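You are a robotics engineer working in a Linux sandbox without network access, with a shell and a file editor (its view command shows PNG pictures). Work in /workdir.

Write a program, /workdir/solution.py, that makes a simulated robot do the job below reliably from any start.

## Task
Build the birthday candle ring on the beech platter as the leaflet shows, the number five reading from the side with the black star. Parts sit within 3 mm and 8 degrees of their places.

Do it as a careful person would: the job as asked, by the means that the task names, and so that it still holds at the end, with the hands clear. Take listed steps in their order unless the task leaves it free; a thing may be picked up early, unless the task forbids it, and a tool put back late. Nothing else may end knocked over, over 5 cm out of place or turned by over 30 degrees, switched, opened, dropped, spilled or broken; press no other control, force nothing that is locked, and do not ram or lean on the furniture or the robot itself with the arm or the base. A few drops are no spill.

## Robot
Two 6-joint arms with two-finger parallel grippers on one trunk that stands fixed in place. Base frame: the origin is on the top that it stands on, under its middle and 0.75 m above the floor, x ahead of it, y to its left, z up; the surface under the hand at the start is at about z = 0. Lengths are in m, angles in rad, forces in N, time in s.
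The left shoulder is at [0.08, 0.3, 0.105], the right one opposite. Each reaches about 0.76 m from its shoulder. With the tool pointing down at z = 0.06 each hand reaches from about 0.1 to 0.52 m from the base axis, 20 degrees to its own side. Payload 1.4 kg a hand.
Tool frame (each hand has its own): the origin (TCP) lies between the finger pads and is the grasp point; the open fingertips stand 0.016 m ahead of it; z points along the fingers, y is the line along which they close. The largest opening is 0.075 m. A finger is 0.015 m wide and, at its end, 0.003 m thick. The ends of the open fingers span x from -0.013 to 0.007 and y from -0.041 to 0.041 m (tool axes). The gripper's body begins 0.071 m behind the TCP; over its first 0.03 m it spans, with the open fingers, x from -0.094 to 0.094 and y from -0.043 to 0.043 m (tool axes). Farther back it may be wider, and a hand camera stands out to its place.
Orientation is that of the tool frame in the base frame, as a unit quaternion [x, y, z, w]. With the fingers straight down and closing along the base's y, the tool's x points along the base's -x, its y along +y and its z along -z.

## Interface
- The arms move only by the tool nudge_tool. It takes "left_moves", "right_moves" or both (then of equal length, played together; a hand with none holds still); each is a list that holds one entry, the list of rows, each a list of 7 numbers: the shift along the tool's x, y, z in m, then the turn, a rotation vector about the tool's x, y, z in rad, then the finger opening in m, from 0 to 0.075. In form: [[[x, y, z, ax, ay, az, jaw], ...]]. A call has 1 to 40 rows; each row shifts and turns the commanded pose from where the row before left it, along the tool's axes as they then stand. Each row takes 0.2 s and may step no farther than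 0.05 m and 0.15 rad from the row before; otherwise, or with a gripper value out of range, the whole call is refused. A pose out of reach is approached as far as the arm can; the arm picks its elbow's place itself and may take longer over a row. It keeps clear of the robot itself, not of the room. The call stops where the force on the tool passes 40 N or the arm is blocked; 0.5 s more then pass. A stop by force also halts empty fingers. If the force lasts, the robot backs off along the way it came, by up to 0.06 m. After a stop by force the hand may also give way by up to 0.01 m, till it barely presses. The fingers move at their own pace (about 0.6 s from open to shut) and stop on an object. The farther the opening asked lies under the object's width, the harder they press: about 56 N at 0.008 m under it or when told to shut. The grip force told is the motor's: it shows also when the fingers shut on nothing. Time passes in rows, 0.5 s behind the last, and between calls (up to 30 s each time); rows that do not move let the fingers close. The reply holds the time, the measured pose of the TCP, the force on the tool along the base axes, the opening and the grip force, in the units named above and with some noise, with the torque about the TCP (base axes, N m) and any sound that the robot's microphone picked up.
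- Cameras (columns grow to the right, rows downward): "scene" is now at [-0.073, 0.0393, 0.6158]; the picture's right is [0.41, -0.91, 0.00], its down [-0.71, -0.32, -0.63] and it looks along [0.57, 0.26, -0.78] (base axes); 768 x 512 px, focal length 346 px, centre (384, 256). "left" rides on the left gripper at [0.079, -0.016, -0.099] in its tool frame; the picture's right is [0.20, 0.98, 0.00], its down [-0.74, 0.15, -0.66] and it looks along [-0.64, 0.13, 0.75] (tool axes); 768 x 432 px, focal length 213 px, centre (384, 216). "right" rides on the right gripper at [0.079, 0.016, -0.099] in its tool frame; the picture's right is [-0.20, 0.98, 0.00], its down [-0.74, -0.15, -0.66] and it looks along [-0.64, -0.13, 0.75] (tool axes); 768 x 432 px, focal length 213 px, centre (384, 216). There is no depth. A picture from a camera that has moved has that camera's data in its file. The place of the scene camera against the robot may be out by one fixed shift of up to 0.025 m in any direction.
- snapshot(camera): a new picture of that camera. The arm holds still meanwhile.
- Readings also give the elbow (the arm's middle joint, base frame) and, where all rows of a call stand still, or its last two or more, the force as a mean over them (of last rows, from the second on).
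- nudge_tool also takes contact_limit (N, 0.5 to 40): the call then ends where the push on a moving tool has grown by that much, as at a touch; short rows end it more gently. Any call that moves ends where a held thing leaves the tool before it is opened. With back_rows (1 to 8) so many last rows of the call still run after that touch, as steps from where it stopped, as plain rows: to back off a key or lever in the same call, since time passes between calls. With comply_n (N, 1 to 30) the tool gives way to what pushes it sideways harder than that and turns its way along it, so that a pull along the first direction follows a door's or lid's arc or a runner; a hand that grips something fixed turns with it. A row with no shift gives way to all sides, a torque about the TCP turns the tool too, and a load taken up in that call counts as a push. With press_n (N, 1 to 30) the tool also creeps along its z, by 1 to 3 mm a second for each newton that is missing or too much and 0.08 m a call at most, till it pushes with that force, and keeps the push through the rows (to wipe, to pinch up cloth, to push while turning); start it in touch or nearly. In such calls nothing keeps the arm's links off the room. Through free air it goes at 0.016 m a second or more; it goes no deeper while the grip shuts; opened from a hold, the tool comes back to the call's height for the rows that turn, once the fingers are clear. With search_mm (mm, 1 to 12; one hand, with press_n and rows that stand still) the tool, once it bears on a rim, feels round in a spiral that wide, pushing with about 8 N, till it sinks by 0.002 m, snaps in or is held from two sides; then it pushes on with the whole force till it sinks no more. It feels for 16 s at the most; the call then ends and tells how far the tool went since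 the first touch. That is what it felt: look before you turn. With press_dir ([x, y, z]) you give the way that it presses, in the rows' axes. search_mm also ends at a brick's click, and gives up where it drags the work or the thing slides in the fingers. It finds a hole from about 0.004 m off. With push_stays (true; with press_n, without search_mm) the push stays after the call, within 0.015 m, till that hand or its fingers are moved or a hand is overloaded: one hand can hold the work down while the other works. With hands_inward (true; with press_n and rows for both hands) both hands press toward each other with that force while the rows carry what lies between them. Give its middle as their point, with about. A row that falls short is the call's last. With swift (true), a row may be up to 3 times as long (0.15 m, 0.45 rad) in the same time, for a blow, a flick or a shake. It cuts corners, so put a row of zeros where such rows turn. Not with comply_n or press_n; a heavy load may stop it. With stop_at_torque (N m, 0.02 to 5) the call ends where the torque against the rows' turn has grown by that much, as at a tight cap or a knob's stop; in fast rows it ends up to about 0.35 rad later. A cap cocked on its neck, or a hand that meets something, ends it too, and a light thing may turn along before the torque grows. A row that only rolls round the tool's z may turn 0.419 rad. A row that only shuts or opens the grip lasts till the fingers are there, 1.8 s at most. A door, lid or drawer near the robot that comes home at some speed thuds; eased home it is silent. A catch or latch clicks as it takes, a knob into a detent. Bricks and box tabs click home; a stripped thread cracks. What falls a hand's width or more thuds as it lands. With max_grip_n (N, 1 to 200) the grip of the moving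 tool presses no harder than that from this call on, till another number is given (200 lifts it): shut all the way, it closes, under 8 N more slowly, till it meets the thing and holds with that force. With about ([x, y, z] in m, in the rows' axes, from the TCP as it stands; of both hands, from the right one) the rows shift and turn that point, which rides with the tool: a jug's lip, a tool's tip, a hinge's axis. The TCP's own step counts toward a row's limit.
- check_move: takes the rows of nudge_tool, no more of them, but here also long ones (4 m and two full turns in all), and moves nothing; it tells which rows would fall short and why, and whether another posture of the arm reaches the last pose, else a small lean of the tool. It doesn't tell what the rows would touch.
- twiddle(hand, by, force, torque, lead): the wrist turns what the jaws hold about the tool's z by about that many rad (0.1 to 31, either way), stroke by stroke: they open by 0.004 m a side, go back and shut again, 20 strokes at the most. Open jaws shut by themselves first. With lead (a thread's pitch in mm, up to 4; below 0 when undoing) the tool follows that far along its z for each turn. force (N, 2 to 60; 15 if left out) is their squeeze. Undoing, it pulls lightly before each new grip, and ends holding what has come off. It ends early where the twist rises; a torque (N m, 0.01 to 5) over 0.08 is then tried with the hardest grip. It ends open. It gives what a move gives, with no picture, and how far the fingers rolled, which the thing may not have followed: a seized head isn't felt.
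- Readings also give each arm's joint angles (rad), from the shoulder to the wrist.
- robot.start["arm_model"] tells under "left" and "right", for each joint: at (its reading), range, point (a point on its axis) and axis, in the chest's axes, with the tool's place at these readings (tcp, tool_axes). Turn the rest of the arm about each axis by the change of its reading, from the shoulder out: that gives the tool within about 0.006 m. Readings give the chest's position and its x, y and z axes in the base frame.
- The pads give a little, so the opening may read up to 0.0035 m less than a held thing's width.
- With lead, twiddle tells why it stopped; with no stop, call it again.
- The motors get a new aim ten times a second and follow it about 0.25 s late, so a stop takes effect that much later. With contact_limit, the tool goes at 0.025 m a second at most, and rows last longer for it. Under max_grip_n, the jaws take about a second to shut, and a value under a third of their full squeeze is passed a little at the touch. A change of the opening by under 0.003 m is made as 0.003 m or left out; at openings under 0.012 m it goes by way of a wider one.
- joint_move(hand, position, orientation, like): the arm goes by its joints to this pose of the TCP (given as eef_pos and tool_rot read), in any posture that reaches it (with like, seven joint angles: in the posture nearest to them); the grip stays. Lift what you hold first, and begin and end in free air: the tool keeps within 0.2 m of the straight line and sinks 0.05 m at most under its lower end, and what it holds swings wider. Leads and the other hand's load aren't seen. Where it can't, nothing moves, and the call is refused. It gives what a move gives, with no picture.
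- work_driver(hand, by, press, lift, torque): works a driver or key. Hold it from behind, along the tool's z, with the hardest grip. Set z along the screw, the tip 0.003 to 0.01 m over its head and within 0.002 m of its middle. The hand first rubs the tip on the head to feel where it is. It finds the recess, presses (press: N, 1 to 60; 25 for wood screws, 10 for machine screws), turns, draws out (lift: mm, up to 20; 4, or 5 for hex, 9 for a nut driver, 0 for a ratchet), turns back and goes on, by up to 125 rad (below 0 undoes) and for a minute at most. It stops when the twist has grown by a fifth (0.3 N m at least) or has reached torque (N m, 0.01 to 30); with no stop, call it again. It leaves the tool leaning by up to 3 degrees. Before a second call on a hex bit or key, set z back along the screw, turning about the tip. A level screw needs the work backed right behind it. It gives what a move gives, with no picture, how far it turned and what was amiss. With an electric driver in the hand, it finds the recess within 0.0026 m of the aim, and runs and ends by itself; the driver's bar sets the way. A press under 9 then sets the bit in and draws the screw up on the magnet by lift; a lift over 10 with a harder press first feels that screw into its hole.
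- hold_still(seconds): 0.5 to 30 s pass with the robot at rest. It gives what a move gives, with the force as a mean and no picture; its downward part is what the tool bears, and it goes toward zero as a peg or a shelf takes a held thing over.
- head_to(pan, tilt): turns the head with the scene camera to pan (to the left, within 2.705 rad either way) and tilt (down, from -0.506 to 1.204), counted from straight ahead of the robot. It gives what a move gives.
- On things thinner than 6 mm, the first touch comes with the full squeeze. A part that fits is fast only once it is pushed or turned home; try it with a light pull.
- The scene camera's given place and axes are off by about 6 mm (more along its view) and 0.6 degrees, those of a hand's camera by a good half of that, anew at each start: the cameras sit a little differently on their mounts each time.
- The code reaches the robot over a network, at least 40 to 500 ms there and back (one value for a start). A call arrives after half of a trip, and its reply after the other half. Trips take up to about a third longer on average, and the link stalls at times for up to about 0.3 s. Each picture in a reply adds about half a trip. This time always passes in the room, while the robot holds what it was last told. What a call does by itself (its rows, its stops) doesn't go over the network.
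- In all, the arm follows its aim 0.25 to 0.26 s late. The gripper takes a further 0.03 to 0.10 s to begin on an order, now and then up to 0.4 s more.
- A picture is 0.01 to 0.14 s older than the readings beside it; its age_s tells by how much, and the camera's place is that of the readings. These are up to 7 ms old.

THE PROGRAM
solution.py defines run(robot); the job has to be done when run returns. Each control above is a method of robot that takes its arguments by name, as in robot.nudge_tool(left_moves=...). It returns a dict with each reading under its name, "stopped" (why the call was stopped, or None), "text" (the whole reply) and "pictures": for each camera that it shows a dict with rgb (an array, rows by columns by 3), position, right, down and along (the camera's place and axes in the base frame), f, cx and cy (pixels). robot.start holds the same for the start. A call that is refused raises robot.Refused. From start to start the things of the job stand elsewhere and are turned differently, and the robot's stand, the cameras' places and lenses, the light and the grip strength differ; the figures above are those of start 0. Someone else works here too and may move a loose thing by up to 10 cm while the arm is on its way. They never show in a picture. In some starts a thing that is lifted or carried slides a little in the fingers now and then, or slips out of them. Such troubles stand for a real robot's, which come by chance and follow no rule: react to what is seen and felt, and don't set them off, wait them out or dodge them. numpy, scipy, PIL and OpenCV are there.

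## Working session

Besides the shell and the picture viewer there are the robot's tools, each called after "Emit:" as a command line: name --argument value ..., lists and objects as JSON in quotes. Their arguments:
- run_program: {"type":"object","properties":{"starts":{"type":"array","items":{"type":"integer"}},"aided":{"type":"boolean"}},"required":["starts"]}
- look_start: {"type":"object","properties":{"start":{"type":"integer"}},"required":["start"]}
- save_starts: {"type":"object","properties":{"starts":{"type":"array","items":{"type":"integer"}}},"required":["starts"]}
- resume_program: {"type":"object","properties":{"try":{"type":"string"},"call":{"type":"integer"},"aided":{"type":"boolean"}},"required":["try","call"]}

Start 0 reads:
time_s: 0.0
left_eef_pos: [0.3998, 0.2974, 0.1096]
left_tool_rot: [-0.002, 1.0, -0.002, 0.004]
left_contact_force: [-0.6, -0.4, 0.5]
left_torque: [0.01, 0.02, 0.01]
left_finger_gap: 0.075
left_gripper_force: 0.0
left_joint angles: [0.005, 0.428, 0.0, 1.363, 1.342, 1.567, 0.01]
left_elbow: [0.19, 0.299, 0.3451]
right_eef_pos: [0.3987, -0.2976, 0.131]
right_tool_rot: [0.003, 1.0, 0.003, 0.002]
right_contact_force: [-1.0, 0.2, 0.4]
right_torque: [0.02, -0.02, 0.02]
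right_finger_gap: 0.075
right_gripper_force: 0.0
right_joint angles: [0.003, 0.435, 0.0, 1.271, 1.435, 1.566, 0.009]
right_elbow: [0.1909, -0.2989, 0.3451]
chest position: [0.0001, -0.0001, 0.105]
chest axes: [[1.0, 0.0, 0.0], [0.0, 1.0, 0.0], [0.0, 0.0, 1.0]]
head pan, tilt: [0.424, 0.89]
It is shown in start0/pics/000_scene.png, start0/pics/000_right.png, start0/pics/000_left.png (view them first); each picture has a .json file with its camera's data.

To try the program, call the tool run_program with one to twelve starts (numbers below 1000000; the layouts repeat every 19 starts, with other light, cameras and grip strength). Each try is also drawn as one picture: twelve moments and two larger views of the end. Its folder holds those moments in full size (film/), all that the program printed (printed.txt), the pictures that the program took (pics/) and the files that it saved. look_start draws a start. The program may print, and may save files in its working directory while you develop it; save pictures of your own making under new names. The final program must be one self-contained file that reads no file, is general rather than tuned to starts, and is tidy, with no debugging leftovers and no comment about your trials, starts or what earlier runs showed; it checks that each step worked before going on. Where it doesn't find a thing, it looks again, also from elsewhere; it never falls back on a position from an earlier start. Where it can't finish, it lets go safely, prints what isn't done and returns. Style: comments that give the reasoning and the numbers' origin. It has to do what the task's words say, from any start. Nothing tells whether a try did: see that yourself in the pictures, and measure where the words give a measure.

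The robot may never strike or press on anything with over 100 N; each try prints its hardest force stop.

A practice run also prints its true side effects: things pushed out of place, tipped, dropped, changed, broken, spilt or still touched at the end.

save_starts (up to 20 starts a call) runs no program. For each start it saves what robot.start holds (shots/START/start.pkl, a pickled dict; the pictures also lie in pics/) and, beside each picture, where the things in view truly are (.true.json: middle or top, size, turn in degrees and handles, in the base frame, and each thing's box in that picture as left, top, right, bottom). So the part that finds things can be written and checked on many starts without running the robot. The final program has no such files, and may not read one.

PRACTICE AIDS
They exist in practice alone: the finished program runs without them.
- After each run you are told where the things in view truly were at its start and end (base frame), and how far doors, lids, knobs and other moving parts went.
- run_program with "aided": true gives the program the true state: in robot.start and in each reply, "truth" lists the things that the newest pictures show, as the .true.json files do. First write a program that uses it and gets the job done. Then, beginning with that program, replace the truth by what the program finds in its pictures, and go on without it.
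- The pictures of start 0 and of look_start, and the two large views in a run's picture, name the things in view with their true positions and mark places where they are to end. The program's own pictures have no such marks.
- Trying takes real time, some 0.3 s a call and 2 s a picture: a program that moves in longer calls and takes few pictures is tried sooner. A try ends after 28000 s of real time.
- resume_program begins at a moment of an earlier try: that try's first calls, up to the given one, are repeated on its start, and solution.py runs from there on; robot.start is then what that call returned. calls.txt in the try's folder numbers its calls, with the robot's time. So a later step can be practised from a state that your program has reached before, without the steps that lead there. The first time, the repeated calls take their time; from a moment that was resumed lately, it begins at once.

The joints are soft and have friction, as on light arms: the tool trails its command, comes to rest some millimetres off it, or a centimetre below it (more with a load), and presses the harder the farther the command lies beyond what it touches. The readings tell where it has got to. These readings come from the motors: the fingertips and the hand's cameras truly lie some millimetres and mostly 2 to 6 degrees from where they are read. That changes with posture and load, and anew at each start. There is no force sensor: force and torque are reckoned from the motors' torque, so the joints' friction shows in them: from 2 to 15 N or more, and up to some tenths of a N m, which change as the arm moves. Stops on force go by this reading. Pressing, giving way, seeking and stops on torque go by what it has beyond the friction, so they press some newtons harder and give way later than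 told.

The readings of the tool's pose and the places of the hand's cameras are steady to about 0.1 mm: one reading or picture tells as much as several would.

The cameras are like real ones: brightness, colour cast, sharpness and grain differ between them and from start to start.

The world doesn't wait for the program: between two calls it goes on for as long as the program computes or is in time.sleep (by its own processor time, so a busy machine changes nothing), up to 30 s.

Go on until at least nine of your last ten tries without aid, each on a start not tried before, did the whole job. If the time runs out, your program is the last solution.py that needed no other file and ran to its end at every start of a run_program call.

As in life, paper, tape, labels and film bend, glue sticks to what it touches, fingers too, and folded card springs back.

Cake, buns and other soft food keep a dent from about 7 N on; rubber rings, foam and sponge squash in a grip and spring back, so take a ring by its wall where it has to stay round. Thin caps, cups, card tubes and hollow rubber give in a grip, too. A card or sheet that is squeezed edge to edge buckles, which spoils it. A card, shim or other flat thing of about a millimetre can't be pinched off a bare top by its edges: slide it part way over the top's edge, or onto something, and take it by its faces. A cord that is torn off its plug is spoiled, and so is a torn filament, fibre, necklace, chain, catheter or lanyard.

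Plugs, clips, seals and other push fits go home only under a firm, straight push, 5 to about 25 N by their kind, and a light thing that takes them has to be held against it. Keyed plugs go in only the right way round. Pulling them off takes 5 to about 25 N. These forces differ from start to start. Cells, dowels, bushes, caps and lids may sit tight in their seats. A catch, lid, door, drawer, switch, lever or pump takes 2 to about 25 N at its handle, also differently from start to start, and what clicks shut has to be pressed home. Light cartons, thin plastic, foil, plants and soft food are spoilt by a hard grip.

```bash
cd /workdir; ls -laR . | head -50; for f in start0/pics/*.json; do echo $f; cat $f; echo; done; nproc; free -g; python3 -V
```

```text
.:
total 16
drwxr-xr-x  4 agent agent 4096 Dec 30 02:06 .
drwxr-xr-x 22 root  root  4096 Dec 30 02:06 ..
drwxr-xr-x  2 agent agent 4096 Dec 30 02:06 pics
drwxr-xr-x  3 agent agent 4096 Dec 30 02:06 start0

./pics:
total 8
drwxr-xr-x 2 agent agent 4096 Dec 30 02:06 .
drwxr-xr-x 4 agent agent 4096 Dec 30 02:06 ..

./start0:
total 12
drwxr-xr-x 3 agent agent 4096 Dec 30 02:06 .
drwxr-xr-x 4 agent agent 4096 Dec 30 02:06 ..
drwxr-xr-x 2 agent agent 4096 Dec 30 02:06 pics

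./start0/pics:
total 1612
drwxr-xr-x 2 agent agent   4096 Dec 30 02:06 .
drwxr-xr-x 3 agent agent   4096 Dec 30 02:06 ..
-rw-r--r-- 1 agent agent    198 Jan  1  1970 000_left.json
-rw-r--r-- 1 agent agent 501054 Jan  1  1970 000_left.png
-rw-r--r-- 1 agent agent    199 Jan  1  1970 000_right.json
-rw-r--r-- 1 agent agent 496677 Jan  1  1970 000_right.png
-rw-r--r-- 1 agent agent    196 Jan  1  1970 000_scene.json
-rw-r--r-- 1 agent agent 624461 Jan  1  1970 000_scene.png
start0/pics/000_left.json
{"position": [0.3198, 0.2811, 0.209], "right": [-0.2077, 0.9782, -0.0051], "down": [0.7323, 0.1589, 0.6622], "along": [0.6486, 0.1338, -0.7493], "f": 213.4, "cx": 384.0, "cy": 216.0, "age_s": 0.031}
start0/pics/000_right.json
{"position": [0.3189, -0.2808, 0.2295], "right": [0.208, 0.9781, 0.0065], "down": [0.7361, -0.1609, 0.6574], "along": [0.6442, -0.1319, -0.7535], "f": 213.4, "cx": 384.0, "cy": 216.0, "age_s": 0.036}
start0/pics/000_scene.json
{"position": [-0.073, 0.0393, 0.6158], "right": [0.4119, -0.9112, 0.0], "down": [-0.7086, -0.3203, -0.6288], "along": [0.573, 0.259, -0.7776], "f": 346.4, "cx": 384.0, "cy": 256.0, "age_s": 0.021}
2
               total        used        free      shared  buff/cache   available
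Mem:               3           0           3           0           0           3
Swap:              0           0           0
Python 3.13.15
```

View /workdir/start0/pics/000_scene.png

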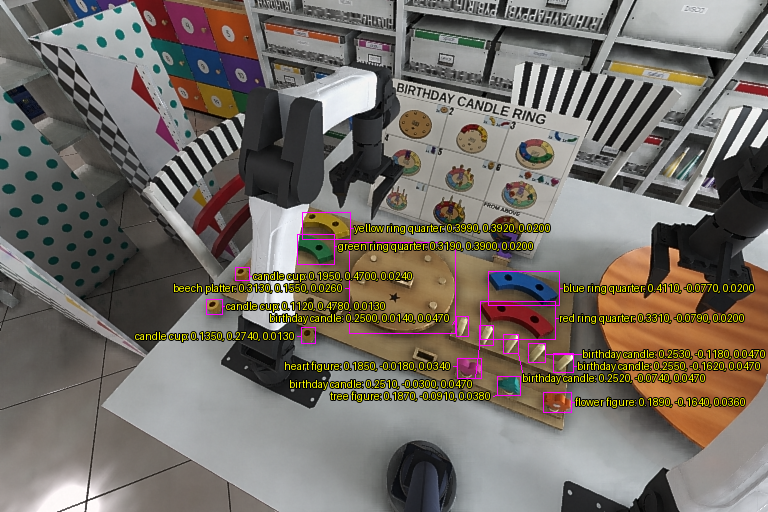

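View /workdir/start0/pics/000_right.png

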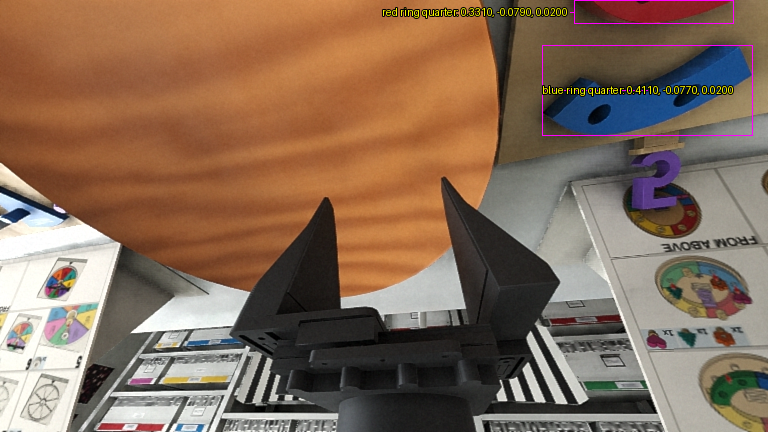

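View /workdir/start0/pics/000_left.png

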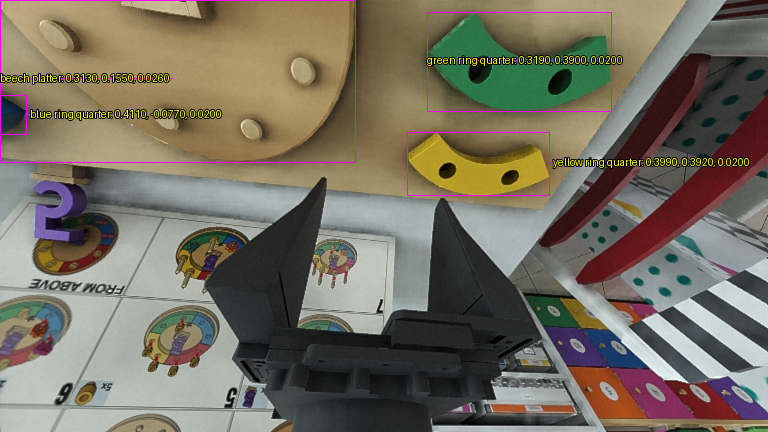

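Emit:
save_starts --starts '[0,1,2,3,4,5,6,7,8,9,10,11,12,13,14,15,16,17,18]'

```text
shots/0: start.pkl, pics/000_scene.true.json, pics/000_right.true.json, pics/000_left.true.json
shots/1: start.pkl, pics/000_scene.true.json, pics/000_right.true.json, pics/000_left.true.json
shots/2: start.pkl, pics/000_scene.true.json, pics/000_right.true.json, pics/000_left.true.json
shots/3: start.pkl, pics/000_scene.true.json, pics/000_right.true.json, pics/000_left.true.json
shots/4: start.pkl, pics/000_scene.true.json, pics/000_right.true.json, pics/000_left.true.json
shots/5: start.pkl, pics/000_scene.true.json, pics/000_right.true.json, pics/000_left.true.json
shots/6: start.pkl, pics/000_scene.true.json, pics/000_right.true.json, pics/000_left.true.json
shots/7: start.pkl, pics/000_scene.true.json, pics/000_right.true.json, pics/000_left.true.json
shots/8: start.pkl, pics/000_scene.true.json, pics/000_right.true.json, pics/000_left.true.json
shots/9: start.pkl, pics/000_scene.true.json, pics/000_right.true.json, pics/000_left.true.json
shots/10: start.pkl, pics/000_scene.true.json, pics/000_right.true.json, pics/000_left.true.json
shots/11: start.pkl, pics/000_scene.true.json, pics/000_right.true.json, pics/000_left.true.json
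shots/12: start.pkl, pics/000_scene.true.json, pics/000_right.true.json, pics/000_left.true.json
shots/13: start.pkl, pics/000_scene.true.json, pics/000_right.true.json, pics/000_left.true.json
shots/14: start.pkl, pics/000_scene.true.json, pics/000_right.true.json, pics/000_left.true.json
shots/15: start.pkl, pics/000_scene.true.json, pics/000_right.true.json, pics/000_left.true.json
shots/16: start.pkl, pics/000_scene.true.json, pics/000_right.true.json, pics/000_left.true.json
shots/17: start.pkl, pics/000_scene.true.json, pics/000_right.true.json, pics/000_left.true.json
shots/18: start.pkl, pics/000_scene.true.json, pics/000_right.true.json, pics/000_left.true.json
```

Emit:
look_start --start 1

```text
time_s: 0.0
left_eef_pos: [0.3985, 0.2975, 0.1319]
left_tool_rot: [-0.003, 1.0, -0.003, 0.001]
left_contact_force: [-0.9, -0.8, -1.1]
left_torque: [0.01, 0.01, 0.01]
left_finger_gap: 0.0751
left_gripper_force: 0.3
left_joint angles: [0.003, 0.435, 0.0, 1.265, 1.438, 1.566, 0.01]
left_elbow: [0.1908, 0.2991, 0.344]
right_eef_pos: [0.3982, -0.2978, 0.1311]
right_tool_rot: [0.005, 1.0, 0.002, 0.0]
right_contact_force: [-0.7, 0.3, -0.5]
right_torque: [0.06, -0.01, 0.01]
right_finger_gap: 0.0751
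right_gripper_force: 0.0
right_joint angles: [0.003, 0.435, 0.0, 1.269, 1.436, 1.567, 0.014]
right_elbow: [0.1911, -0.3, 0.345]
chest position: [-0.0001, 0.0, 0.1048]
chest axes: [[1.0, 0.0, 0.0], [0.0, 1.0, 0.0], [0.0, 0.0, 1.0]]
head pan, tilt: [0.431, 0.948]
pictures: runs/002_start1/pics/000_scene.png, runs/002_start1/pics/000_right.png, runs/002_start1/pics/000_left.png
```

```bash
cd /workdir; ls shots/0 shots/0/pics; cat shots/0/pics/000_scene.true.json; echo; python3 -c "
import pickle
d=pickle.load(open('shots/0/start.pkl','rb'))
for k,v in d.items():
    if k=='pictures':
        for c,p in v.items(): print(c,{a:(b.shape if hasattr(b,'shape') else b) for a,b in p.items()})
    else: print(k,v)
"; pip list 2>/dev/null
```

```text
shots/0:
pics
start.pkl

shots/0/pics:
000_left.json
000_left.png
000_left.true.json
000_right.json
000_right.png
000_right.true.json
000_scene.json
000_scene.png
000_scene.true.json
{"time_s": 0.0, "things": [{"name": "beech platter", "centre": [0.313, 0.155, 0.026], "size": [0.22, 0.22, 0.03], "yaw": -89.0, "tilt": 0, "foot_top_z": [0.011, 0.041], "box": [349, 242, 455, 333]}, {"name": "red ring quarter", "centre": [0.331, -0.079, 0.02], "size": [0.14, 0.053, 0.018], "yaw": -89.0, "tilt": 0, "foot_top_z": [0.011, 0.029], "box": [480, 301, 555, 339]}, {"name": "yellow ring quarter", "centre": [0.399, 0.392, 0.02], "size": [0.14, 0.053, 0.018], "yaw": -89.0, "tilt": 0, "foot_top_z": [0.011, 0.029], "box": [302, 212, 350, 239]}, {"name": "green ring quarter", "centre": [0.319, 0.39, 0.02], "size": [0.14, 0.053, 0.018], "yaw": -89.0, "tilt": 0, "foot_top_z": [0.011, 0.029], "box": [297, 234, 334, 264]}, {"name": "blue ring quarter", "centre": [0.411, -0.077, 0.02], "size": [0.14, 0.053, 0.018], "yaw": -89.0, "tilt": 0, "foot_top_z": [0.011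, 0.029], "box": [488, 271, 559, 305]}, {"name": "candle cup", "centre": [0.195, 0.47, 0.024], "size": [0.024, 0.024, 0.026], "yaw": -89.0, "tilt": 0, "foot_top_z": [0.011, 0.037], "box": [235, 267, 249, 280]}, {"name": "birthday candle", "centre": [0.25, 0.014, 0.047], "size": [0.012, 0.012, 0.072], "yaw": -89.0, "tilt": 0, "foot_top_z": [0.011, 0.083], "box": [456, 316, 468, 336]}, {"name": "candle cup", "centre": [0.112, 0.478, 0.013], "size": [0.024, 0.024, 0.026], "yaw": -76.0, "tilt": 0, "foot_top_z": [0.0, 0.026], "box": [206, 299, 222, 314]}, {"name": "birthday candle", "centre": [0.251, -0.03, 0.047], "size": [0.012, 0.012, 0.072], "yaw": -89.0, "tilt": 0, "foot_top_z": [0.011, 0.083], "box": [479, 325, 493, 345]}, {"name": "candle cup", "centre": [0.135, 0.274, 0.013], "size": [0.024, 0.024, 0.026], "yaw": 171.0, "tilt": 0, "foot_top_z": [0.0, 0.026], "box": [301, 327, 315, 343]}, {"name": "birthday candle", "centre": [0.252, -0.074, 0.047], "size": [0.012, 0.012, 0.072], "yaw": -89.0, "tilt": 0, "foot_top_z": [0.011, 0.083], "box": [503, 334, 518, 353]}, {"name": "birthday candle", "centre": [0.253, -0.118, 0.047], "size": [0.012, 0.012, 0.072], "yaw": -89.0, "tilt": 0, "foot_top_z": [0.011, 0.083], "box": [528, 343, 545, 362]}, {"name": "birthday candle", "centre": [0.255, -0.162, 0.047], "size": [0.012, 0.012, 0.072], "yaw": -89.0, "tilt": 0, "foot_top_z": [0.011, 0.083], "box": [553, 353, 573, 372]}, {"name": "heart figure", "centre": [0.185, -0.018, 0.034], "size": [0.04, 0.022, 0.047], "yaw": -89.0, "tilt": 0, "foot_top_z": [0.011, 0.058], "box": [457, 358, 481, 378]}, {"name": "tree figure", "centre": [0.187, -0.091, 0.038], "size": [0.038, 0.022, 0.053], "yaw": -89.0, "tilt": 0, "foot_top_z": [0.011, 0.064], "box": [497, 376, 520, 395]}, {"name": "flower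 figure", "centre": [0.189, -0.164, 0.036], "size": [0.036, 0.022, 0.05], "yaw": -89.0, "tilt": 0, "foot_top_z": [0.011, 0.061], "box": [543, 392, 571, 412]}]}
stopped None
text time_s: 0.0
left_eef_pos: [0.3998, 0.2974, 0.1096]
left_tool_rot: [-0.002, 1.0, -0.002, 0.004]
left_contact_force: [-0.6, -0.4, 0.5]
left_torque: [0.01, 0.02, 0.01]
left_finger_gap: 0.075
left_gripper_force: 0.0
left_joint angles: [0.005, 0.428, 0.0, 1.363, 1.342, 1.567, 0.01]
left_elbow: [0.19, 0.299, 0.3451]
right_eef_pos: [0.3987, -0.2976, 0.131]
right_tool_rot: [0.003, 1.0, 0.003, 0.002]
right_contact_force: [-1.0, 0.2, 0.4]
right_torque: [0.02, -0.02, 0.02]
right_finger_gap: 0.075
right_gripper_force: 0.0
right_joint angles: [0.003, 0.435, 0.0, 1.271, 1.435, 1.566, 0.009]
right_elbow: [0.1909, -0.2989, 0.3451]
chest position: [0.0001, -0.0001, 0.105]
chest axes: [[1.0, 0.0, 0.0], [0.0, 1.0, 0.0], [0.0, 0.0, 1.0]]
head pan, tilt: [0.424, 0.89]
time_s 0.0
left_eef_pos [0.3998, 0.2974, 0.1096]
left_tool_rot [-0.002, 1.0, -0.002, 0.004]
left_contact_force [-0.6, -0.4, 0.5]
left_torque [0.01, 0.02, 0.01]
left_finger_gap 0.075
left_gripper_force 0.0
left_joint angles [0.005, 0.428, 0.0, 1.363, 1.342, 1.567, 0.01]
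left_elbow [0.19, 0.299, 0.3451]
right_eef_pos [0.3987, -0.2976, 0.131]
right_tool_rot [0.003, 1.0, 0.003, 0.002]
right_contact_force [-1.0, 0.2, 0.4]
right_torque [0.02, -0.02, 0.02]
right_finger_gap 0.075
right_gripper_force 0.0
right_joint angles [0.003, 0.435, 0.0, 1.271, 1.435, 1.566, 0.009]
right_elbow [0.1909, -0.2989, 0.3451]
chest position [0.0001, -0.0001, 0.105]
chest axes [[1.0, 0.0, 0.0], [0.0, 1.0, 0.0], [0.0, 0.0, 1.0]]
head pan, tilt [0.424, 0.89]
scene {'position': (3,), 'right': (3,), 'down': (3,), 'along': (3,), 'f': 346.4, 'cx': 384.0, 'cy': 256.0, 'age_s': 0.021, 'rgb': (512, 768, 3)}
right {'position': (3,), 'right': (3,), 'down': (3,), 'along': (3,), 'f': 213.4, 'cx': 384.0, 'cy': 216.0, 'age_s': 0.036, 'rgb': (432, 768, 3)}
left {'position': (3,), 'right': (3,), 'down': (3,), 'along': (3,), 'f': 213.4, 'cx': 384.0, 'cy': 216.0, 'age_s': 0.031, 'rgb': (432, 768, 3)}
arm_model {'left': {'at': [0.00436, 0.42795, 0.0, 1.36328, 1.34181, 1.56661, 0.0096], 'range': [[-2.58309, 3.01942], [-1.53589, 2.05949], [0.0, 0.0], [0.03491, 3.05433], [-1.53589, 1.53589], [0.03491, 3.10669], [-2.05949, 2.05949]], 'point': [[0.06, 0.3, -0.0409], [0.08, 0.2999, 0.0], [0.08, 0.2999, 0.0], [0.1895, 0.2994, 0.2402], [0.4417, 0.2983, 0.2452], [0.4819, 0.2982, 0.1716], [0.4427, 0.2982, 0.1359]], 'axis': [[0.0, 0.0, -1.0], [0.0044, 1.0, 0.0], [0.0, 0.0, 0.0], [0.0044, 1.0, 0.0], [0.0044, 1.0, 0.0], [1.0, -0.0044, 0.0086], [-0.0085, 0.0043, 1.0]], 'slides': [False, False, False, False, False, False, False], 'tcp': [0.3998, 0.2974, 0.0046], 'tool_axes': [[-1.0, -0.0052, -0.0085], [-0.0052, 1.0, -0.0043], [0.0085, -0.0043, -1.0]]}, 'right': {'at': [0.00367, 0.43424, 0.0, 1.27008, 1.43466, 1.56591, 0.00855], 'range': [[-2.58309, 3.01942], [-1.53589, 2.05949], [0.0, 0.0], [0.03491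, 3.05433], [-1.53589, 1.53589], [0.03491, 3.10669], [-2.05949, 2.05949]], 'point': [[0.06, -0.3, -0.0409], [0.08, -0.2999, 0.0], [0.08, -0.2999, 0.0], [0.1911, -0.2995, 0.2395], [0.4419, -0.2986, 0.2664], [0.4816, -0.2984, 0.1925], [0.4422, -0.2984, 0.1571]], 'axis': [[0.0, 0.0, 1.0], [-0.0037, 1.0, 0.0], [0.0, 0.0, 0.0], [-0.0037, 1.0, 0.0], [-0.0037, 1.0, 0.0], [-1.0, -0.0037, -0.0027], [0.0027, 0.005, -1.0]], 'slides': [False, False, False, False, False, False, False], 'tcp': [0.3985, -0.2975, 0.026], 'tool_axes': [[-1.0, 0.0048, -0.0027], [0.0048, 1.0, 0.005], [0.0027, 0.005, -1.0]]}}
```

View /workdir/runs/002_start1/pics/000_scene.png

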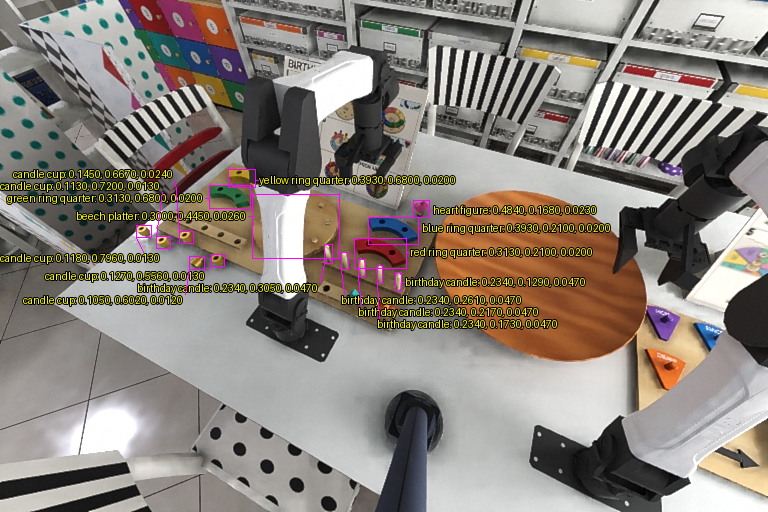

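```bash
cd /workdir; mkdir -p v; cat > /tmp/a.py <<'E'
import json,pickle,numpy as np
from PIL import Image
for s in range(19):
    d=pickle.load(open(f'shots/{s}/start.pkl','rb'))
    th={}
    for c in ('scene','left','right'):
        for t in json.load(open(f'shots/{s}/pics/000_{c}.true.json'))['things']:
            th[(t['name'],tuple(t['centre']))]=t
    print('==',s,d['head pan, tilt'],d['pictures']['scene']['position'],d['pictures']['scene']['f'],d['pictures']['left']['f'],d['pictures']['right']['f'],d['left_eef_pos'],d['right_eef_pos'])
    for k in sorted(th):
        t=th[k]
        if t['name']=='birthday candle' and t['tilt']==0 and abs(t['centre'][2]-.047)<.001: continue
        print('  ',t['name'],t['centre'],t['yaw'],t['tilt'],t['foot_top_z'], t['size'] if 'five' in t['name'] else '')
E
python3 /tmp/a.py
```

```text
== 0 [0.424, 0.89] [-0.073   0.0393  0.6158] 346.4 213.4 213.4 [0.3998, 0.2974, 0.1096] [0.3987, -0.2976, 0.131]
   beech platter [0.313, 0.155, 0.026] -89.0 0 [0.011, 0.041] 
   blue ring quarter [0.411, -0.077, 0.02] -89.0 0 [0.011, 0.029] 
   candle cup [0.112, 0.478, 0.013] -76.0 0 [0.0, 0.026] 
   candle cup [0.135, 0.274, 0.013] 171.0 0 [0.0, 0.026] 
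   candle cup [0.195, 0.47, 0.024] -89.0 0 [0.011, 0.037] 
   flower figure [0.189, -0.164, 0.036] -89.0 0 [0.011, 0.061] 
   green ring quarter [0.319, 0.39, 0.02] -89.0 0 [0.011, 0.029] 
   heart figure [0.185, -0.018, 0.034] -89.0 0 [0.011, 0.058] 
   red ring quarter [0.331, -0.079, 0.02] -89.0 0 [0.011, 0.029] 
   tree figure [0.187, -0.091, 0.038] -89.0 0 [0.011, 0.064] 
   yellow ring quarter [0.399, 0.392, 0.02] -89.0 0 [0.011, 0.029] 
== 1 [0.431, 0.948] [-0.0775  0.038   0.6104] 299.0 213.4 213.4 [0.3985, 0.2975, 0.1319] [0.3982, -0.2978, 0.1311]
   beech platter [0.3, 0.445, 0.026] -90.0 0 [0.011, 0.041] 
   blue ring quarter [0.393, 0.21, 0.02] -90.0 0 [0.011, 0.029] 
   candle cup [0.105, 0.602, 0.012] 91.0 90 [-0.005, 0.029] 
   candle cup [0.113, 0.72, 0.013] -61.0 0 [0.0, 0.026] 
   candle cup [0.118, 0.796, 0.013] -156.0 0 [0.0, 0.026] 
   candle cup [0.127, 0.556, 0.013] 124.0 0 [0.0, 0.026] 
   candle cup [0.145, 0.667, 0.024] 38.0 0 [0.011, 0.037] 
   green ring quarter [0.313, 0.68, 0.02] -90.0 0 [0.011, 0.029] 
   heart figure [0.484, 0.168, 0.023] -44.0 0 [0.0, 0.047] 
   red ring quarter [0.313, 0.21, 0.02] -90.0 0 [0.011, 0.029] 
   yellow ring quarter [0.393, 0.68, 0.02] -90.0 0 [0.011, 0.029] 
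== 2 [0.545, 0.991] [-0.0855  0.045   0.6065] 367.8 213.4 213.4 [0.3981, 0.2975, 0.1319] [0.3991, -0.2975, 0.1313]
   beech platter [0.315, 0.366, 0.026] -89.0 0 [0.011, 0.041] 
   blue ring quarter [0.414, 0.133, 0.02] -89.0 0 [0.011, 0.029] 
   candle cup [0.087, 0.463, 0.013] -150.0 0 [0.0, 0.026] 
   candle cup [0.094, 0.667, 0.013] -98.0 0 [0.0, 0.026] 
   candle cup [0.132, 0.606, 0.013] 126.0 0 [0.0, 0.026] 
   candle cup [0.16, 0.495, 0.024] 175.0 0 [0.011, 0.037] 
   candle cup [0.2, 0.573, 0.024] -89.0 0 [0.011, 0.037] 
   green ring quarter [0.322, 0.601, 0.02] -89.0 0 [0.011, 0.029] 
   heart figure [0.188, 0.193, 0.034] -89.0 0 [0.011, 0.058] 
   red ring quarter [0.334, 0.131, 0.02] -89.0 0 [0.011, 0.029] 
   yellow ring quarter [0.402, 0.603, 0.02] -89.0 0 [0.011, 0.029] 
== 3 [0.719, 1.023] [-0.0966  0.0555  0.6039] 395.7 213.4 213.4 [0.3983, 0.2974, 0.1314] [0.3979, -0.2973, 0.1307]
   beech platter [0.3, 0.345, 0.026] -90.0 0 [0.011, 0.041] 
   blue ring quarter [0.393, 0.11, 0.02] -90.0 0 [0.011, 0.029] 
   candle cup [0.117, 0.461, 0.012] 90.0 90 [-0.005, 0.029] 
   candle cup [0.138, 0.716, 0.012] -173.0 90 [-0.003, 0.026] 
   candle cup [0.163, 0.562, 0.024] 75.0 0 [0.011, 0.037] 
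   candle cup [0.19, 0.663, 0.024] -90.0 0 [0.011, 0.037] 
   candle cup [0.463, 0.376, 0.012] 89.0 90 [-0.003, 0.026] 
   green ring quarter [0.313, 0.58, 0.02] -90.0 0 [0.011, 0.029] 
   heart figure [0.371, 0.209, 0.034] 175.0 0 [0.011, 0.058] 
   red ring quarter [0.313, 0.11, 0.02] -90.0 0 [0.011, 0.029] 
   yellow ring quarter [0.393, 0.58, 0.02] -90.0 0 [0.011, 0.029] 
== 4 [0.815, 0.915] [-0.0959  0.0681  0.6135] 357.5 213.4 213.4 [0.3994, 0.2971, 0.1103] [0.3991, -0.297, 0.1308]
   beech platter [0.312, 0.348, 0.026] -91.0 0 [0.011, 0.041] 
   blue ring quarter [0.408, 0.122, 0.02] 88.0 0 [0.011, 0.029] 
   candle cup [0.071, 0.555, 0.013] 34.0 0 [0.0, 0.026] 
   candle cup [0.089, 0.608, 0.013] 162.0 0 [0.0, 0.026] 
   candle cup [0.119, 0.7, 0.013] 179.0 0 [0.0, 0.026] 
   candle cup [0.158, 0.57, 0.024] 52.0 0 [0.011, 0.037] 
   candle cup [0.162, 0.623, 0.024] 26.0 0 [0.011, 0.037] 
   green ring quarter [0.328, 0.583, 0.02] -91.0 0 [0.011, 0.029] 
   heart figure [0.177, 0.18, 0.034] -91.0 0 [0.011, 0.058] 
   red ring quarter [0.32, 0.113, 0.02] -91.0 0 [0.011, 0.029] 
   yellow ring quarter [0.408, 0.581, 0.02] -91.0 0 [0.011, 0.029] 
== 5 [0.827, 1.07] [-0.1059  0.0588  0.6   ] 302.8 213.4 213.4 [0.3995, 0.2975, 0.1171] [0.3994, -0.2971, 0.1311]
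   beech platter [0.3, 0.445, 0.026] -90.0 0 [0.011, 0.041] 
   blue ring quarter [0.393, 0.21, 0.02] -90.0 0 [0.011, 0.029] 
   candle cup [0.095, 0.594, 0.013] -60.0 0 [0.0, 0.026] 
   candle cup [0.106, 0.628, 0.012] -89.0 90 [-0.005, 0.029] 
   candle cup [0.108, 0.691, 0.012] -89.0 90 [-0.003, 0.026] 
   candle cup [0.112, 0.772, 0.013] 139.0 0 [0.0, 0.026] 
   candle cup [0.155, 0.595, 0.024] -96.0 0 [0.011, 0.037] 
   green ring quarter [0.313, 0.68, 0.02] -90.0 0 [0.011, 0.029] 
   heart figure [0.168, 0.275, 0.034] -90.0 0 [0.011, 0.058] 
   red ring quarter [0.313, 0.21, 0.02] -90.0 0 [0.011, 0.029] 
   yellow ring quarter [0.393, 0.68, 0.02] -90.0 0 [0.011, 0.029] 
== 6 [0.74, 0.941] [-0.0925  0.0617  0.611 ] 292.1 213.4 213.4 [0.3982, 0.2973, 0.1344] [0.3972, -0.2976, 0.1323]
   beech platter [0.32, 0.355, 0.026] -92.0 0 [0.011, 0.041] 
   blue ring quarter [0.448, 0.083, 0.02] 1.0 0 [0.011, 0.029] 
   candle cup [0.099, 0.5, 0.013] 31.0 0 [0.0, 0.026] 
   candle cup [0.173, 0.62, 0.024] -115.0 0 [0.011, 0.037] 
   candle cup [0.188, 0.502, 0.024] 73.0 0 [0.011, 0.037] 
   candle cup [0.195, 0.723, 0.012] -2.0 92 [-0.001, 0.025] 
   candle cup [0.214, 0.461, 0.024] -92.0 0 [0.011, 0.037] 
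   green ring quarter [0.341, 0.59, 0.02] -92.0 0 [0.011, 0.029] 
   heart figure [0.183, 0.19, 0.034] -92.0 0 [0.011, 0.058] 
   red ring quarter [0.325, 0.12, 0.02] -92.0 0 [0.011, 0.029] 
   yellow ring quarter [0.42, 0.587, 0.02] -92.0 0 [0.011, 0.029] 
== 7 [0.112, 0.89] [-0.0651  0.0106  0.6158] 340.6 213.4 213.4 [0.4, 0.2974, 0.119] [0.3977, -0.2977, 0.1312]
   beech platter [0.3, 0.045, 0.026] -90.0 0 [0.011, 0.041] 
   blue ring quarter [0.429, -0.172, 0.02] -89.0 0 [0.011, 0.029] 
   candle cup [0.111, 0.224, 0.012] -90.0 90 [-0.005, 0.029] 
   candle cup [0.116, 0.162, 0.013] -72.0 0 [0.0, 0.026] 
   candle cup [0.144, 0.282, 0.024] 141.0 0 [0.011, 0.037] 
   candle cup [0.472, -0.004, 0.012] 89.0 90 [-0.003, 0.026] 
   green ring quarter [0.313, 0.28, 0.02] -90.0 0 [0.011, 0.029] 
   heart figure [0.168, -0.125, 0.034] -90.0 0 [0.011, 0.058] 
   red ring quarter [0.321, -0.157, 0.02] -106.0 0 [0.011, 0.029] 
   tree figure [0.168, -0.198, 0.038] -90.0 0 [0.011, 0.064] 
   yellow ring quarter [0.393, 0.28, 0.02] -90.0 0 [0.011, 0.029] 
== 8 [0.862, 1.091] [-0.1091  0.0592  0.5984] 302.0 213.4 213.4 [0.3997, 0.2972, 0.1168] [0.3992, -0.2976, 0.1311]
   beech platter [0.3, 0.445, 0.026] -90.0 0 [0.011, 0.041] 
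   blue ring quarter [0.393, 0.21, 0.02] -90.0 0 [0.011, 0.029] 
   candle cup [0.074, 0.67, 0.013] -119.0 0 [0.0, 0.026] 
   candle cup [0.082, 0.549, 0.013] 89.0 0 [0.0, 0.026] 
   candle cup [0.115, 0.642, 0.012] 92.0 90 [-0.005, 0.029] 
   candle cup [0.121, 0.596, 0.013] 160.0 0 [0.0, 0.026] 
   candle cup [0.146, 0.803, 0.013] 28.0 0 [0.0, 0.026] 
   green ring quarter [0.313, 0.68, 0.02] -90.0 0 [0.011, 0.029] 
   heart figure [0.455, 0.324, 0.023] -97.0 0 [0.0, 0.047] 
   red ring quarter [0.313, 0.21, 0.02] -90.0 0 [0.011, 0.029] 
   yellow ring quarter [0.393, 0.68, 0.02] -90.0 0 [0.011, 0.029] 
== 9 [0.824, 0.99] [-0.1007  0.064   0.6067] 311.4 213.4 213.4 [0.4001, 0.2973, 0.1142] [0.3987, -0.2979, 0.1308]
   beech platter [0.306, 0.353, 0.026] -89.0 0 [0.011, 0.041] 
   blue ring quarter [0.413, 0.153, 0.02] -86.0 0 [0.011, 0.029] 
   candle cup [0.088, 0.454, 0.013] -46.0 0 [0.0, 0.026] 
   candle cup [0.103, 0.707, 0.013] 68.0 0 [0.0, 0.026] 
   candle cup [0.106, 0.604, 0.013] -104.0 0 [0.0, 0.026] 
   candle cup [0.112, 0.659, 0.013] -50.0 0 [0.0, 0.026] 
   candle cup [0.146, 0.483, 0.024] 23.0 0 [0.011, 0.037] 
   green ring quarter [0.315, 0.588, 0.02] -89.0 0 [0.011, 0.029] 
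   heart figure [0.176, 0.181, 0.034] -89.0 0 [0.011, 0.058] 
   red ring quarter [0.3, 0.141, 0.02] -96.0 0 [0.011, 0.029] 
   yellow ring quarter [0.395, 0.589, 0.02] -89.0 0 [0.011, 0.029] 
== 10 [0.864, 0.908] [-0.0988  0.0716  0.6142] 304.9 213.4 213.4 [0.3965, 0.2979, 0.1229] [0.3997, -0.2978, 0.1309]
   beech platter [0.3, 0.345, 0.026] -90.0 0 [0.011, 0.041] 
   blue ring quarter [0.388, 0.081, 0.02] -90.0 0 [0.011, 0.029] 
   candle cup [0.089, 0.574, 0.013] -1.0 0 [0.0, 0.026] 
   candle cup [0.104, 0.654, 0.012] -88.0 90 [-0.003, 0.026] 
   candle cup [0.112, 0.565, 0.012] 70.0 90 [-0.005, 0.029] 
   candle cup [0.115, 0.444, 0.013] 94.0 0 [0.0, 0.026] 
   candle cup [0.144, 0.507, 0.024] 72.0 0 [0.011, 0.037] 
   green ring quarter [0.313, 0.58, 0.02] -90.0 0 [0.011, 0.029] 
   heart figure [0.466, 0.089, 0.023] -164.0 0 [0.0, 0.047] 
   red ring quarter [0.313, 0.11, 0.02] -90.0 0 [0.011, 0.029] 
   yellow ring quarter [0.393, 0.58, 0.02] -90.0 0 [0.011, 0.029] 
== 11 [0.611, 0.874] [-0.0808  0.0555  0.6173] 291.5 213.4 213.4 [0.3964, 0.2972, 0.1324] [0.3991, -0.2976, 0.1311]
   beech platter [0.304, 0.456, 0.026] -89.0 0 [0.011, 0.041] 
   blue ring quarter [0.465, 0.17, 0.018] 16.0 7 [-0.001, 0.036] 
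   candle cup [0.104, 0.618, 0.013] -71.0 0 [0.0, 0.026] 
   candle cup [0.115, 0.806, 0.013] -98.0 0 [0.0, 0.026] 
   candle cup [0.144, 0.559, 0.024] -152.0 0 [0.011, 0.037] 
   candle cup [0.146, 0.746, 0.024] 99.0 0 [0.011, 0.037] 
   candle cup [0.164, 0.633, 0.024] -171.0 0 [0.011, 0.037] 
   green ring quarter [0.314, 0.691, 0.02] -89.0 0 [0.011, 0.029] 
   heart figure [0.174, 0.285, 0.034] -89.0 0 [0.011, 0.058] 
   red ring quarter [0.359, 0.277, 0.02] 23.0 0 [0.011, 0.029] 
   yellow ring quarter [0.394, 0.692, 0.02] -89.0 0 [0.011, 0.029] 
== 12 [0.473, 1.068] [-0.0887  0.0366  0.6001] 333.5 213.4 213.4 [0.3987, 0.2977, 0.1257] [0.3978, -0.2973, 0.131]
   beech platter [0.32, 0.371, 0.026] -90.0 0 [0.011, 0.041] 
   blue ring quarter [0.411, 0.135, 0.02] -90.0 0 [0.011, 0.029] 
   candle cup [0.073, 0.575, 0.013] 24.0 0 [0.0, 0.026] 
   candle cup [0.079, 0.452, 0.013] -154.0 0 [0.0, 0.026] 
   candle cup [0.09, 0.621, 0.013] 57.0 0 [0.0, 0.026] 
   candle cup [0.145, 0.546, 0.013] -116.0 0 [0.0, 0.026] 
   candle cup [0.18, 0.475, 0.024] -157.0 0 [0.011, 0.037] 
   green ring quarter [0.334, 0.606, 0.02] -90.0 0 [0.011, 0.029] 
   heart figure [0.187, 0.202, 0.034] -90.0 0 [0.011, 0.058] 
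   red ring quarter [0.331, 0.136, 0.02] -90.0 0 [0.011, 0.029] 
   yellow ring quarter [0.414, 0.605, 0.02] -90.0 0 [0.011, 0.029] 
== 13 [0.515, 1.019] [-0.0864  0.0417  0.6042] 387.7 213.4 213.4 [0.3987, 0.2974, 0.1316] [0.3984, -0.2975, 0.1308]
   beech platter [0.3, 0.345, 0.026] -90.0 0 [0.011, 0.041] 
   blue ring quarter [0.403, 0.101, 0.02] -107.0 0 [0.011, 0.029] 
   candle cup [0.1, 0.515, 0.013] 64.0 0 [0.0, 0.026] 
   candle cup [0.106, 0.671, 0.012] -91.0 90 [-0.002, 0.026] 
   candle cup [0.123, 0.579, 0.013] -155.0 0 [0.0, 0.026] 
   candle cup [0.171, 0.714, 0.013] 132.0 0 [0.0, 0.026] 
   candle cup [0.19, 0.447, 0.024] -90.0 0 [0.011, 0.037] 
   green ring quarter [0.313, 0.58, 0.02] -90.0 0 [0.011, 0.029] 
   heart figure [0.168, 0.175, 0.034] -90.0 0 [0.011, 0.058] 
   red ring quarter [0.313, 0.11, 0.02] -90.0 0 [0.011, 0.029] 
   yellow ring quarter [0.393, 0.58, 0.02] -90.0 0 [0.011, 0.029] 
== 14 [0.862, 0.85] [-0.0959  0.0748  0.6197] 332.7 213.4 213.4 [0.3983, 0.2975, 0.1349] [0.397, -0.2977, 0.1315]
   beech platter [0.3, 0.445, 0.026] -90.0 0 [0.011, 0.041] 
   blue ring quarter [0.472, 0.184, 0.017] -7.0 6 [0.0, 0.034] 
   candle cup [0.07, 0.624, 0.013] -157.0 0 [0.0, 0.026] 
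   candle cup [0.08, 0.68, 0.013] -23.0 0 [0.0, 0.026] 
   candle cup [0.108, 0.768, 0.012] -90.0 90 [-0.002, 0.026] 
   candle cup [0.122, 0.573, 0.013] 121.0 0 [0.0, 0.026] 
   candle cup [0.155, 0.625, 0.024] -161.0 0 [0.011, 0.037] 
   green ring quarter [0.313, 0.68, 0.02] -90.0 0 [0.011, 0.029] 
   heart figure [0.168, 0.275, 0.034] -90.0 0 [0.011, 0.058] 
   red ring quarter [0.313, 0.21, 0.02] -90.0 0 [0.011, 0.029] 
   yellow ring quarter [0.393, 0.68, 0.02] -90.0 0 [0.011, 0.029] 
== 15 [0.768, 0.955] [-0.0952  0.0627  0.6097] 311.7 213.4 213.4 [0.3996, 0.2974, 0.1205] [0.3996, -0.2977, 0.131]
   beech platter [0.305, 0.451, 0.026] -90.0 0 [0.011, 0.041] 
   blue ring quarter [0.43, 0.222, 0.02] -99.0 0 [0.011, 0.029] 
   candle cup [0.087, 0.711, 0.013] -178.0 0 [0.0, 0.026] 
   candle cup [0.102, 0.766, 0.013] 139.0 0 [0.0, 0.026] 
   candle cup [0.119, 0.623, 0.013] 5.0 0 [0.0, 0.026] 
   candle cup [0.148, 0.571, 0.024] -107.0 0 [0.011, 0.037] 
   candle cup [0.153, 0.686, 0.024] 174.0 0 [0.011, 0.037] 
   green ring quarter [0.316, 0.686, 0.02] -90.0 0 [0.011, 0.029] 
   heart figure [0.174, 0.28, 0.034] -90.0 0 [0.011, 0.058] 
   red ring quarter [0.319, 0.216, 0.02] -90.0 0 [0.011, 0.029] 
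   yellow ring quarter [0.396, 0.686, 0.02] -90.0 0 [0.011, 0.029] 
== 16 [0.529, 0.883] [-0.0771  0.0484  0.6164] 394.6 213.4 213.4 [0.3987, 0.2972, 0.1288] [0.3985, -0.2978, 0.1312]
   beech platter [0.3, 0.345, 0.026] -90.0 0 [0.011, 0.041] 
   blue ring quarter [0.393, 0.11, 0.02] -90.0 0 [0.011, 0.029] 
   candle cup [0.11, 0.628, 0.013] 4.0 0 [0.0, 0.026] 
   candle cup [0.117, 0.559, 0.012] -90.0 90 [-0.003, 0.026] 
   candle cup [0.146, 0.713, 0.012] 179.0 90 [-0.005, 0.029] 
   candle cup [0.154, 0.49, 0.024] -57.0 0 [0.011, 0.037] 
   candle cup [0.459, 0.33, 0.013] -68.0 0 [0.0, 0.026] 
   green ring quarter [0.313, 0.58, 0.02] -90.0 0 [0.011, 0.029] 
   heart figure [0.168, 0.175, 0.034] -90.0 0 [0.011, 0.058] 
   red ring quarter [0.304, 0.086, 0.02] 88.0 0 [0.011, 0.029] 
   yellow ring quarter [0.393, 0.58, 0.02] -90.0 0 [0.011, 0.029] 
== 17 [0.625, 0.906] [-0.0835  0.0551  0.6143] 308.8 213.4 213.4 [0.3995, 0.2972, 0.1214] [0.3992, -0.2976, 0.131]
   beech platter [0.311, 0.355, 0.026] -90.0 0 [0.011, 0.041] 
   blue ring quarter [0.458, 0.064, 0.019] -3.0 8 [0.0, 0.038] 
   candle cup [0.078, 0.584, 0.013] 105.0 0 [0.0, 0.026] 
   candle cup [0.088, 0.538, 0.013] -161.0 0 [0.0, 0.026] 
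   candle cup [0.142, 0.648, 0.013] -165.0 4 [0.0, 0.027] 
   candle cup [0.156, 0.504, 0.024] 4.0 0 [0.011, 0.037] 
   candle cup [0.168, 0.594, 0.024] 94.0 0 [0.011, 0.037] 
   green ring quarter [0.325, 0.589, 0.02] -90.0 0 [0.011, 0.029] 
   heart figure [0.178, 0.185, 0.034] -90.0 0 [0.011, 0.058] 
   red ring quarter [0.343, 0.156, 0.02] -11.0 0 [0.011, 0.029] 
   yellow ring quarter [0.405, 0.589, 0.02] -90.0 0 [0.011, 0.029] 
== 18 [0.846, 0.983] [-0.1017  0.0658  0.6074] 352.4 213.4 213.4 [0.398, 0.2972, 0.136] [0.3985, -0.2981, 0.1311]
   beech platter [0.3, 0.345, 0.026] -90.0 0 [0.011, 0.041] 
   blue ring quarter [0.393, 0.11, 0.02] -90.0 0 [0.011, 0.029] 
   candle cup [0.107, 0.568, 0.013] -174.0 0 [0.0, 0.026] 
   candle cup [0.114, 0.643, 0.013] 63.0 0 [0.0, 0.026] 
   candle cup [0.136, 0.693, 0.013] -91.0 4 [-0.001, 0.028] 
   candle cup [0.148, 0.472, 0.024] -26.0 0 [0.011, 0.037] 
   candle cup [0.159, 0.588, 0.024] 60.0 0 [0.011, 0.037] 
   green ring quarter [0.313, 0.58, 0.02] -90.0 0 [0.011, 0.029] 
   heart figure [0.168, 0.175, 0.034] -90.0 0 [0.011, 0.058] 
   red ring quarter [0.313, 0.11, 0.02] -90.0 0 [0.011, 0.029] 
   yellow ring quarter [0.393, 0.58, 0.02] -90.0 0 [0.011, 0.029] 
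```

```bash
cd /workdir; cat > /tmp/a.py <<'E'
import json,pickle,numpy as np
from PIL import Image,ImageDraw
for g in range(5):
    M=Image.new('RGB',(1536,1024))
    for i in range(4):
        s=g*4+i
        if s>18: break
        d=pickle.load(open(f'shots/{s}/start.pkl','rb'))
        im=Image.fromarray(d['pictures']['scene']['rgb']); ImageDraw.Draw(im).text((5,5),str(s),fill='red')
        M.paste(im,(i%2*768,i//2*512))
    M.save(f'v/m{g}.png')
d=pickle.load(open(f'shots/0/start.pkl','rb'))
Image.fromarray(d['pictures']['scene']['rgb']).crop((350,60,610,270)).resize((1300,1050),Image.LANCZOS).save('v/l0.png')
E
python3 /tmp/a.py
```

```text
(no output)
```

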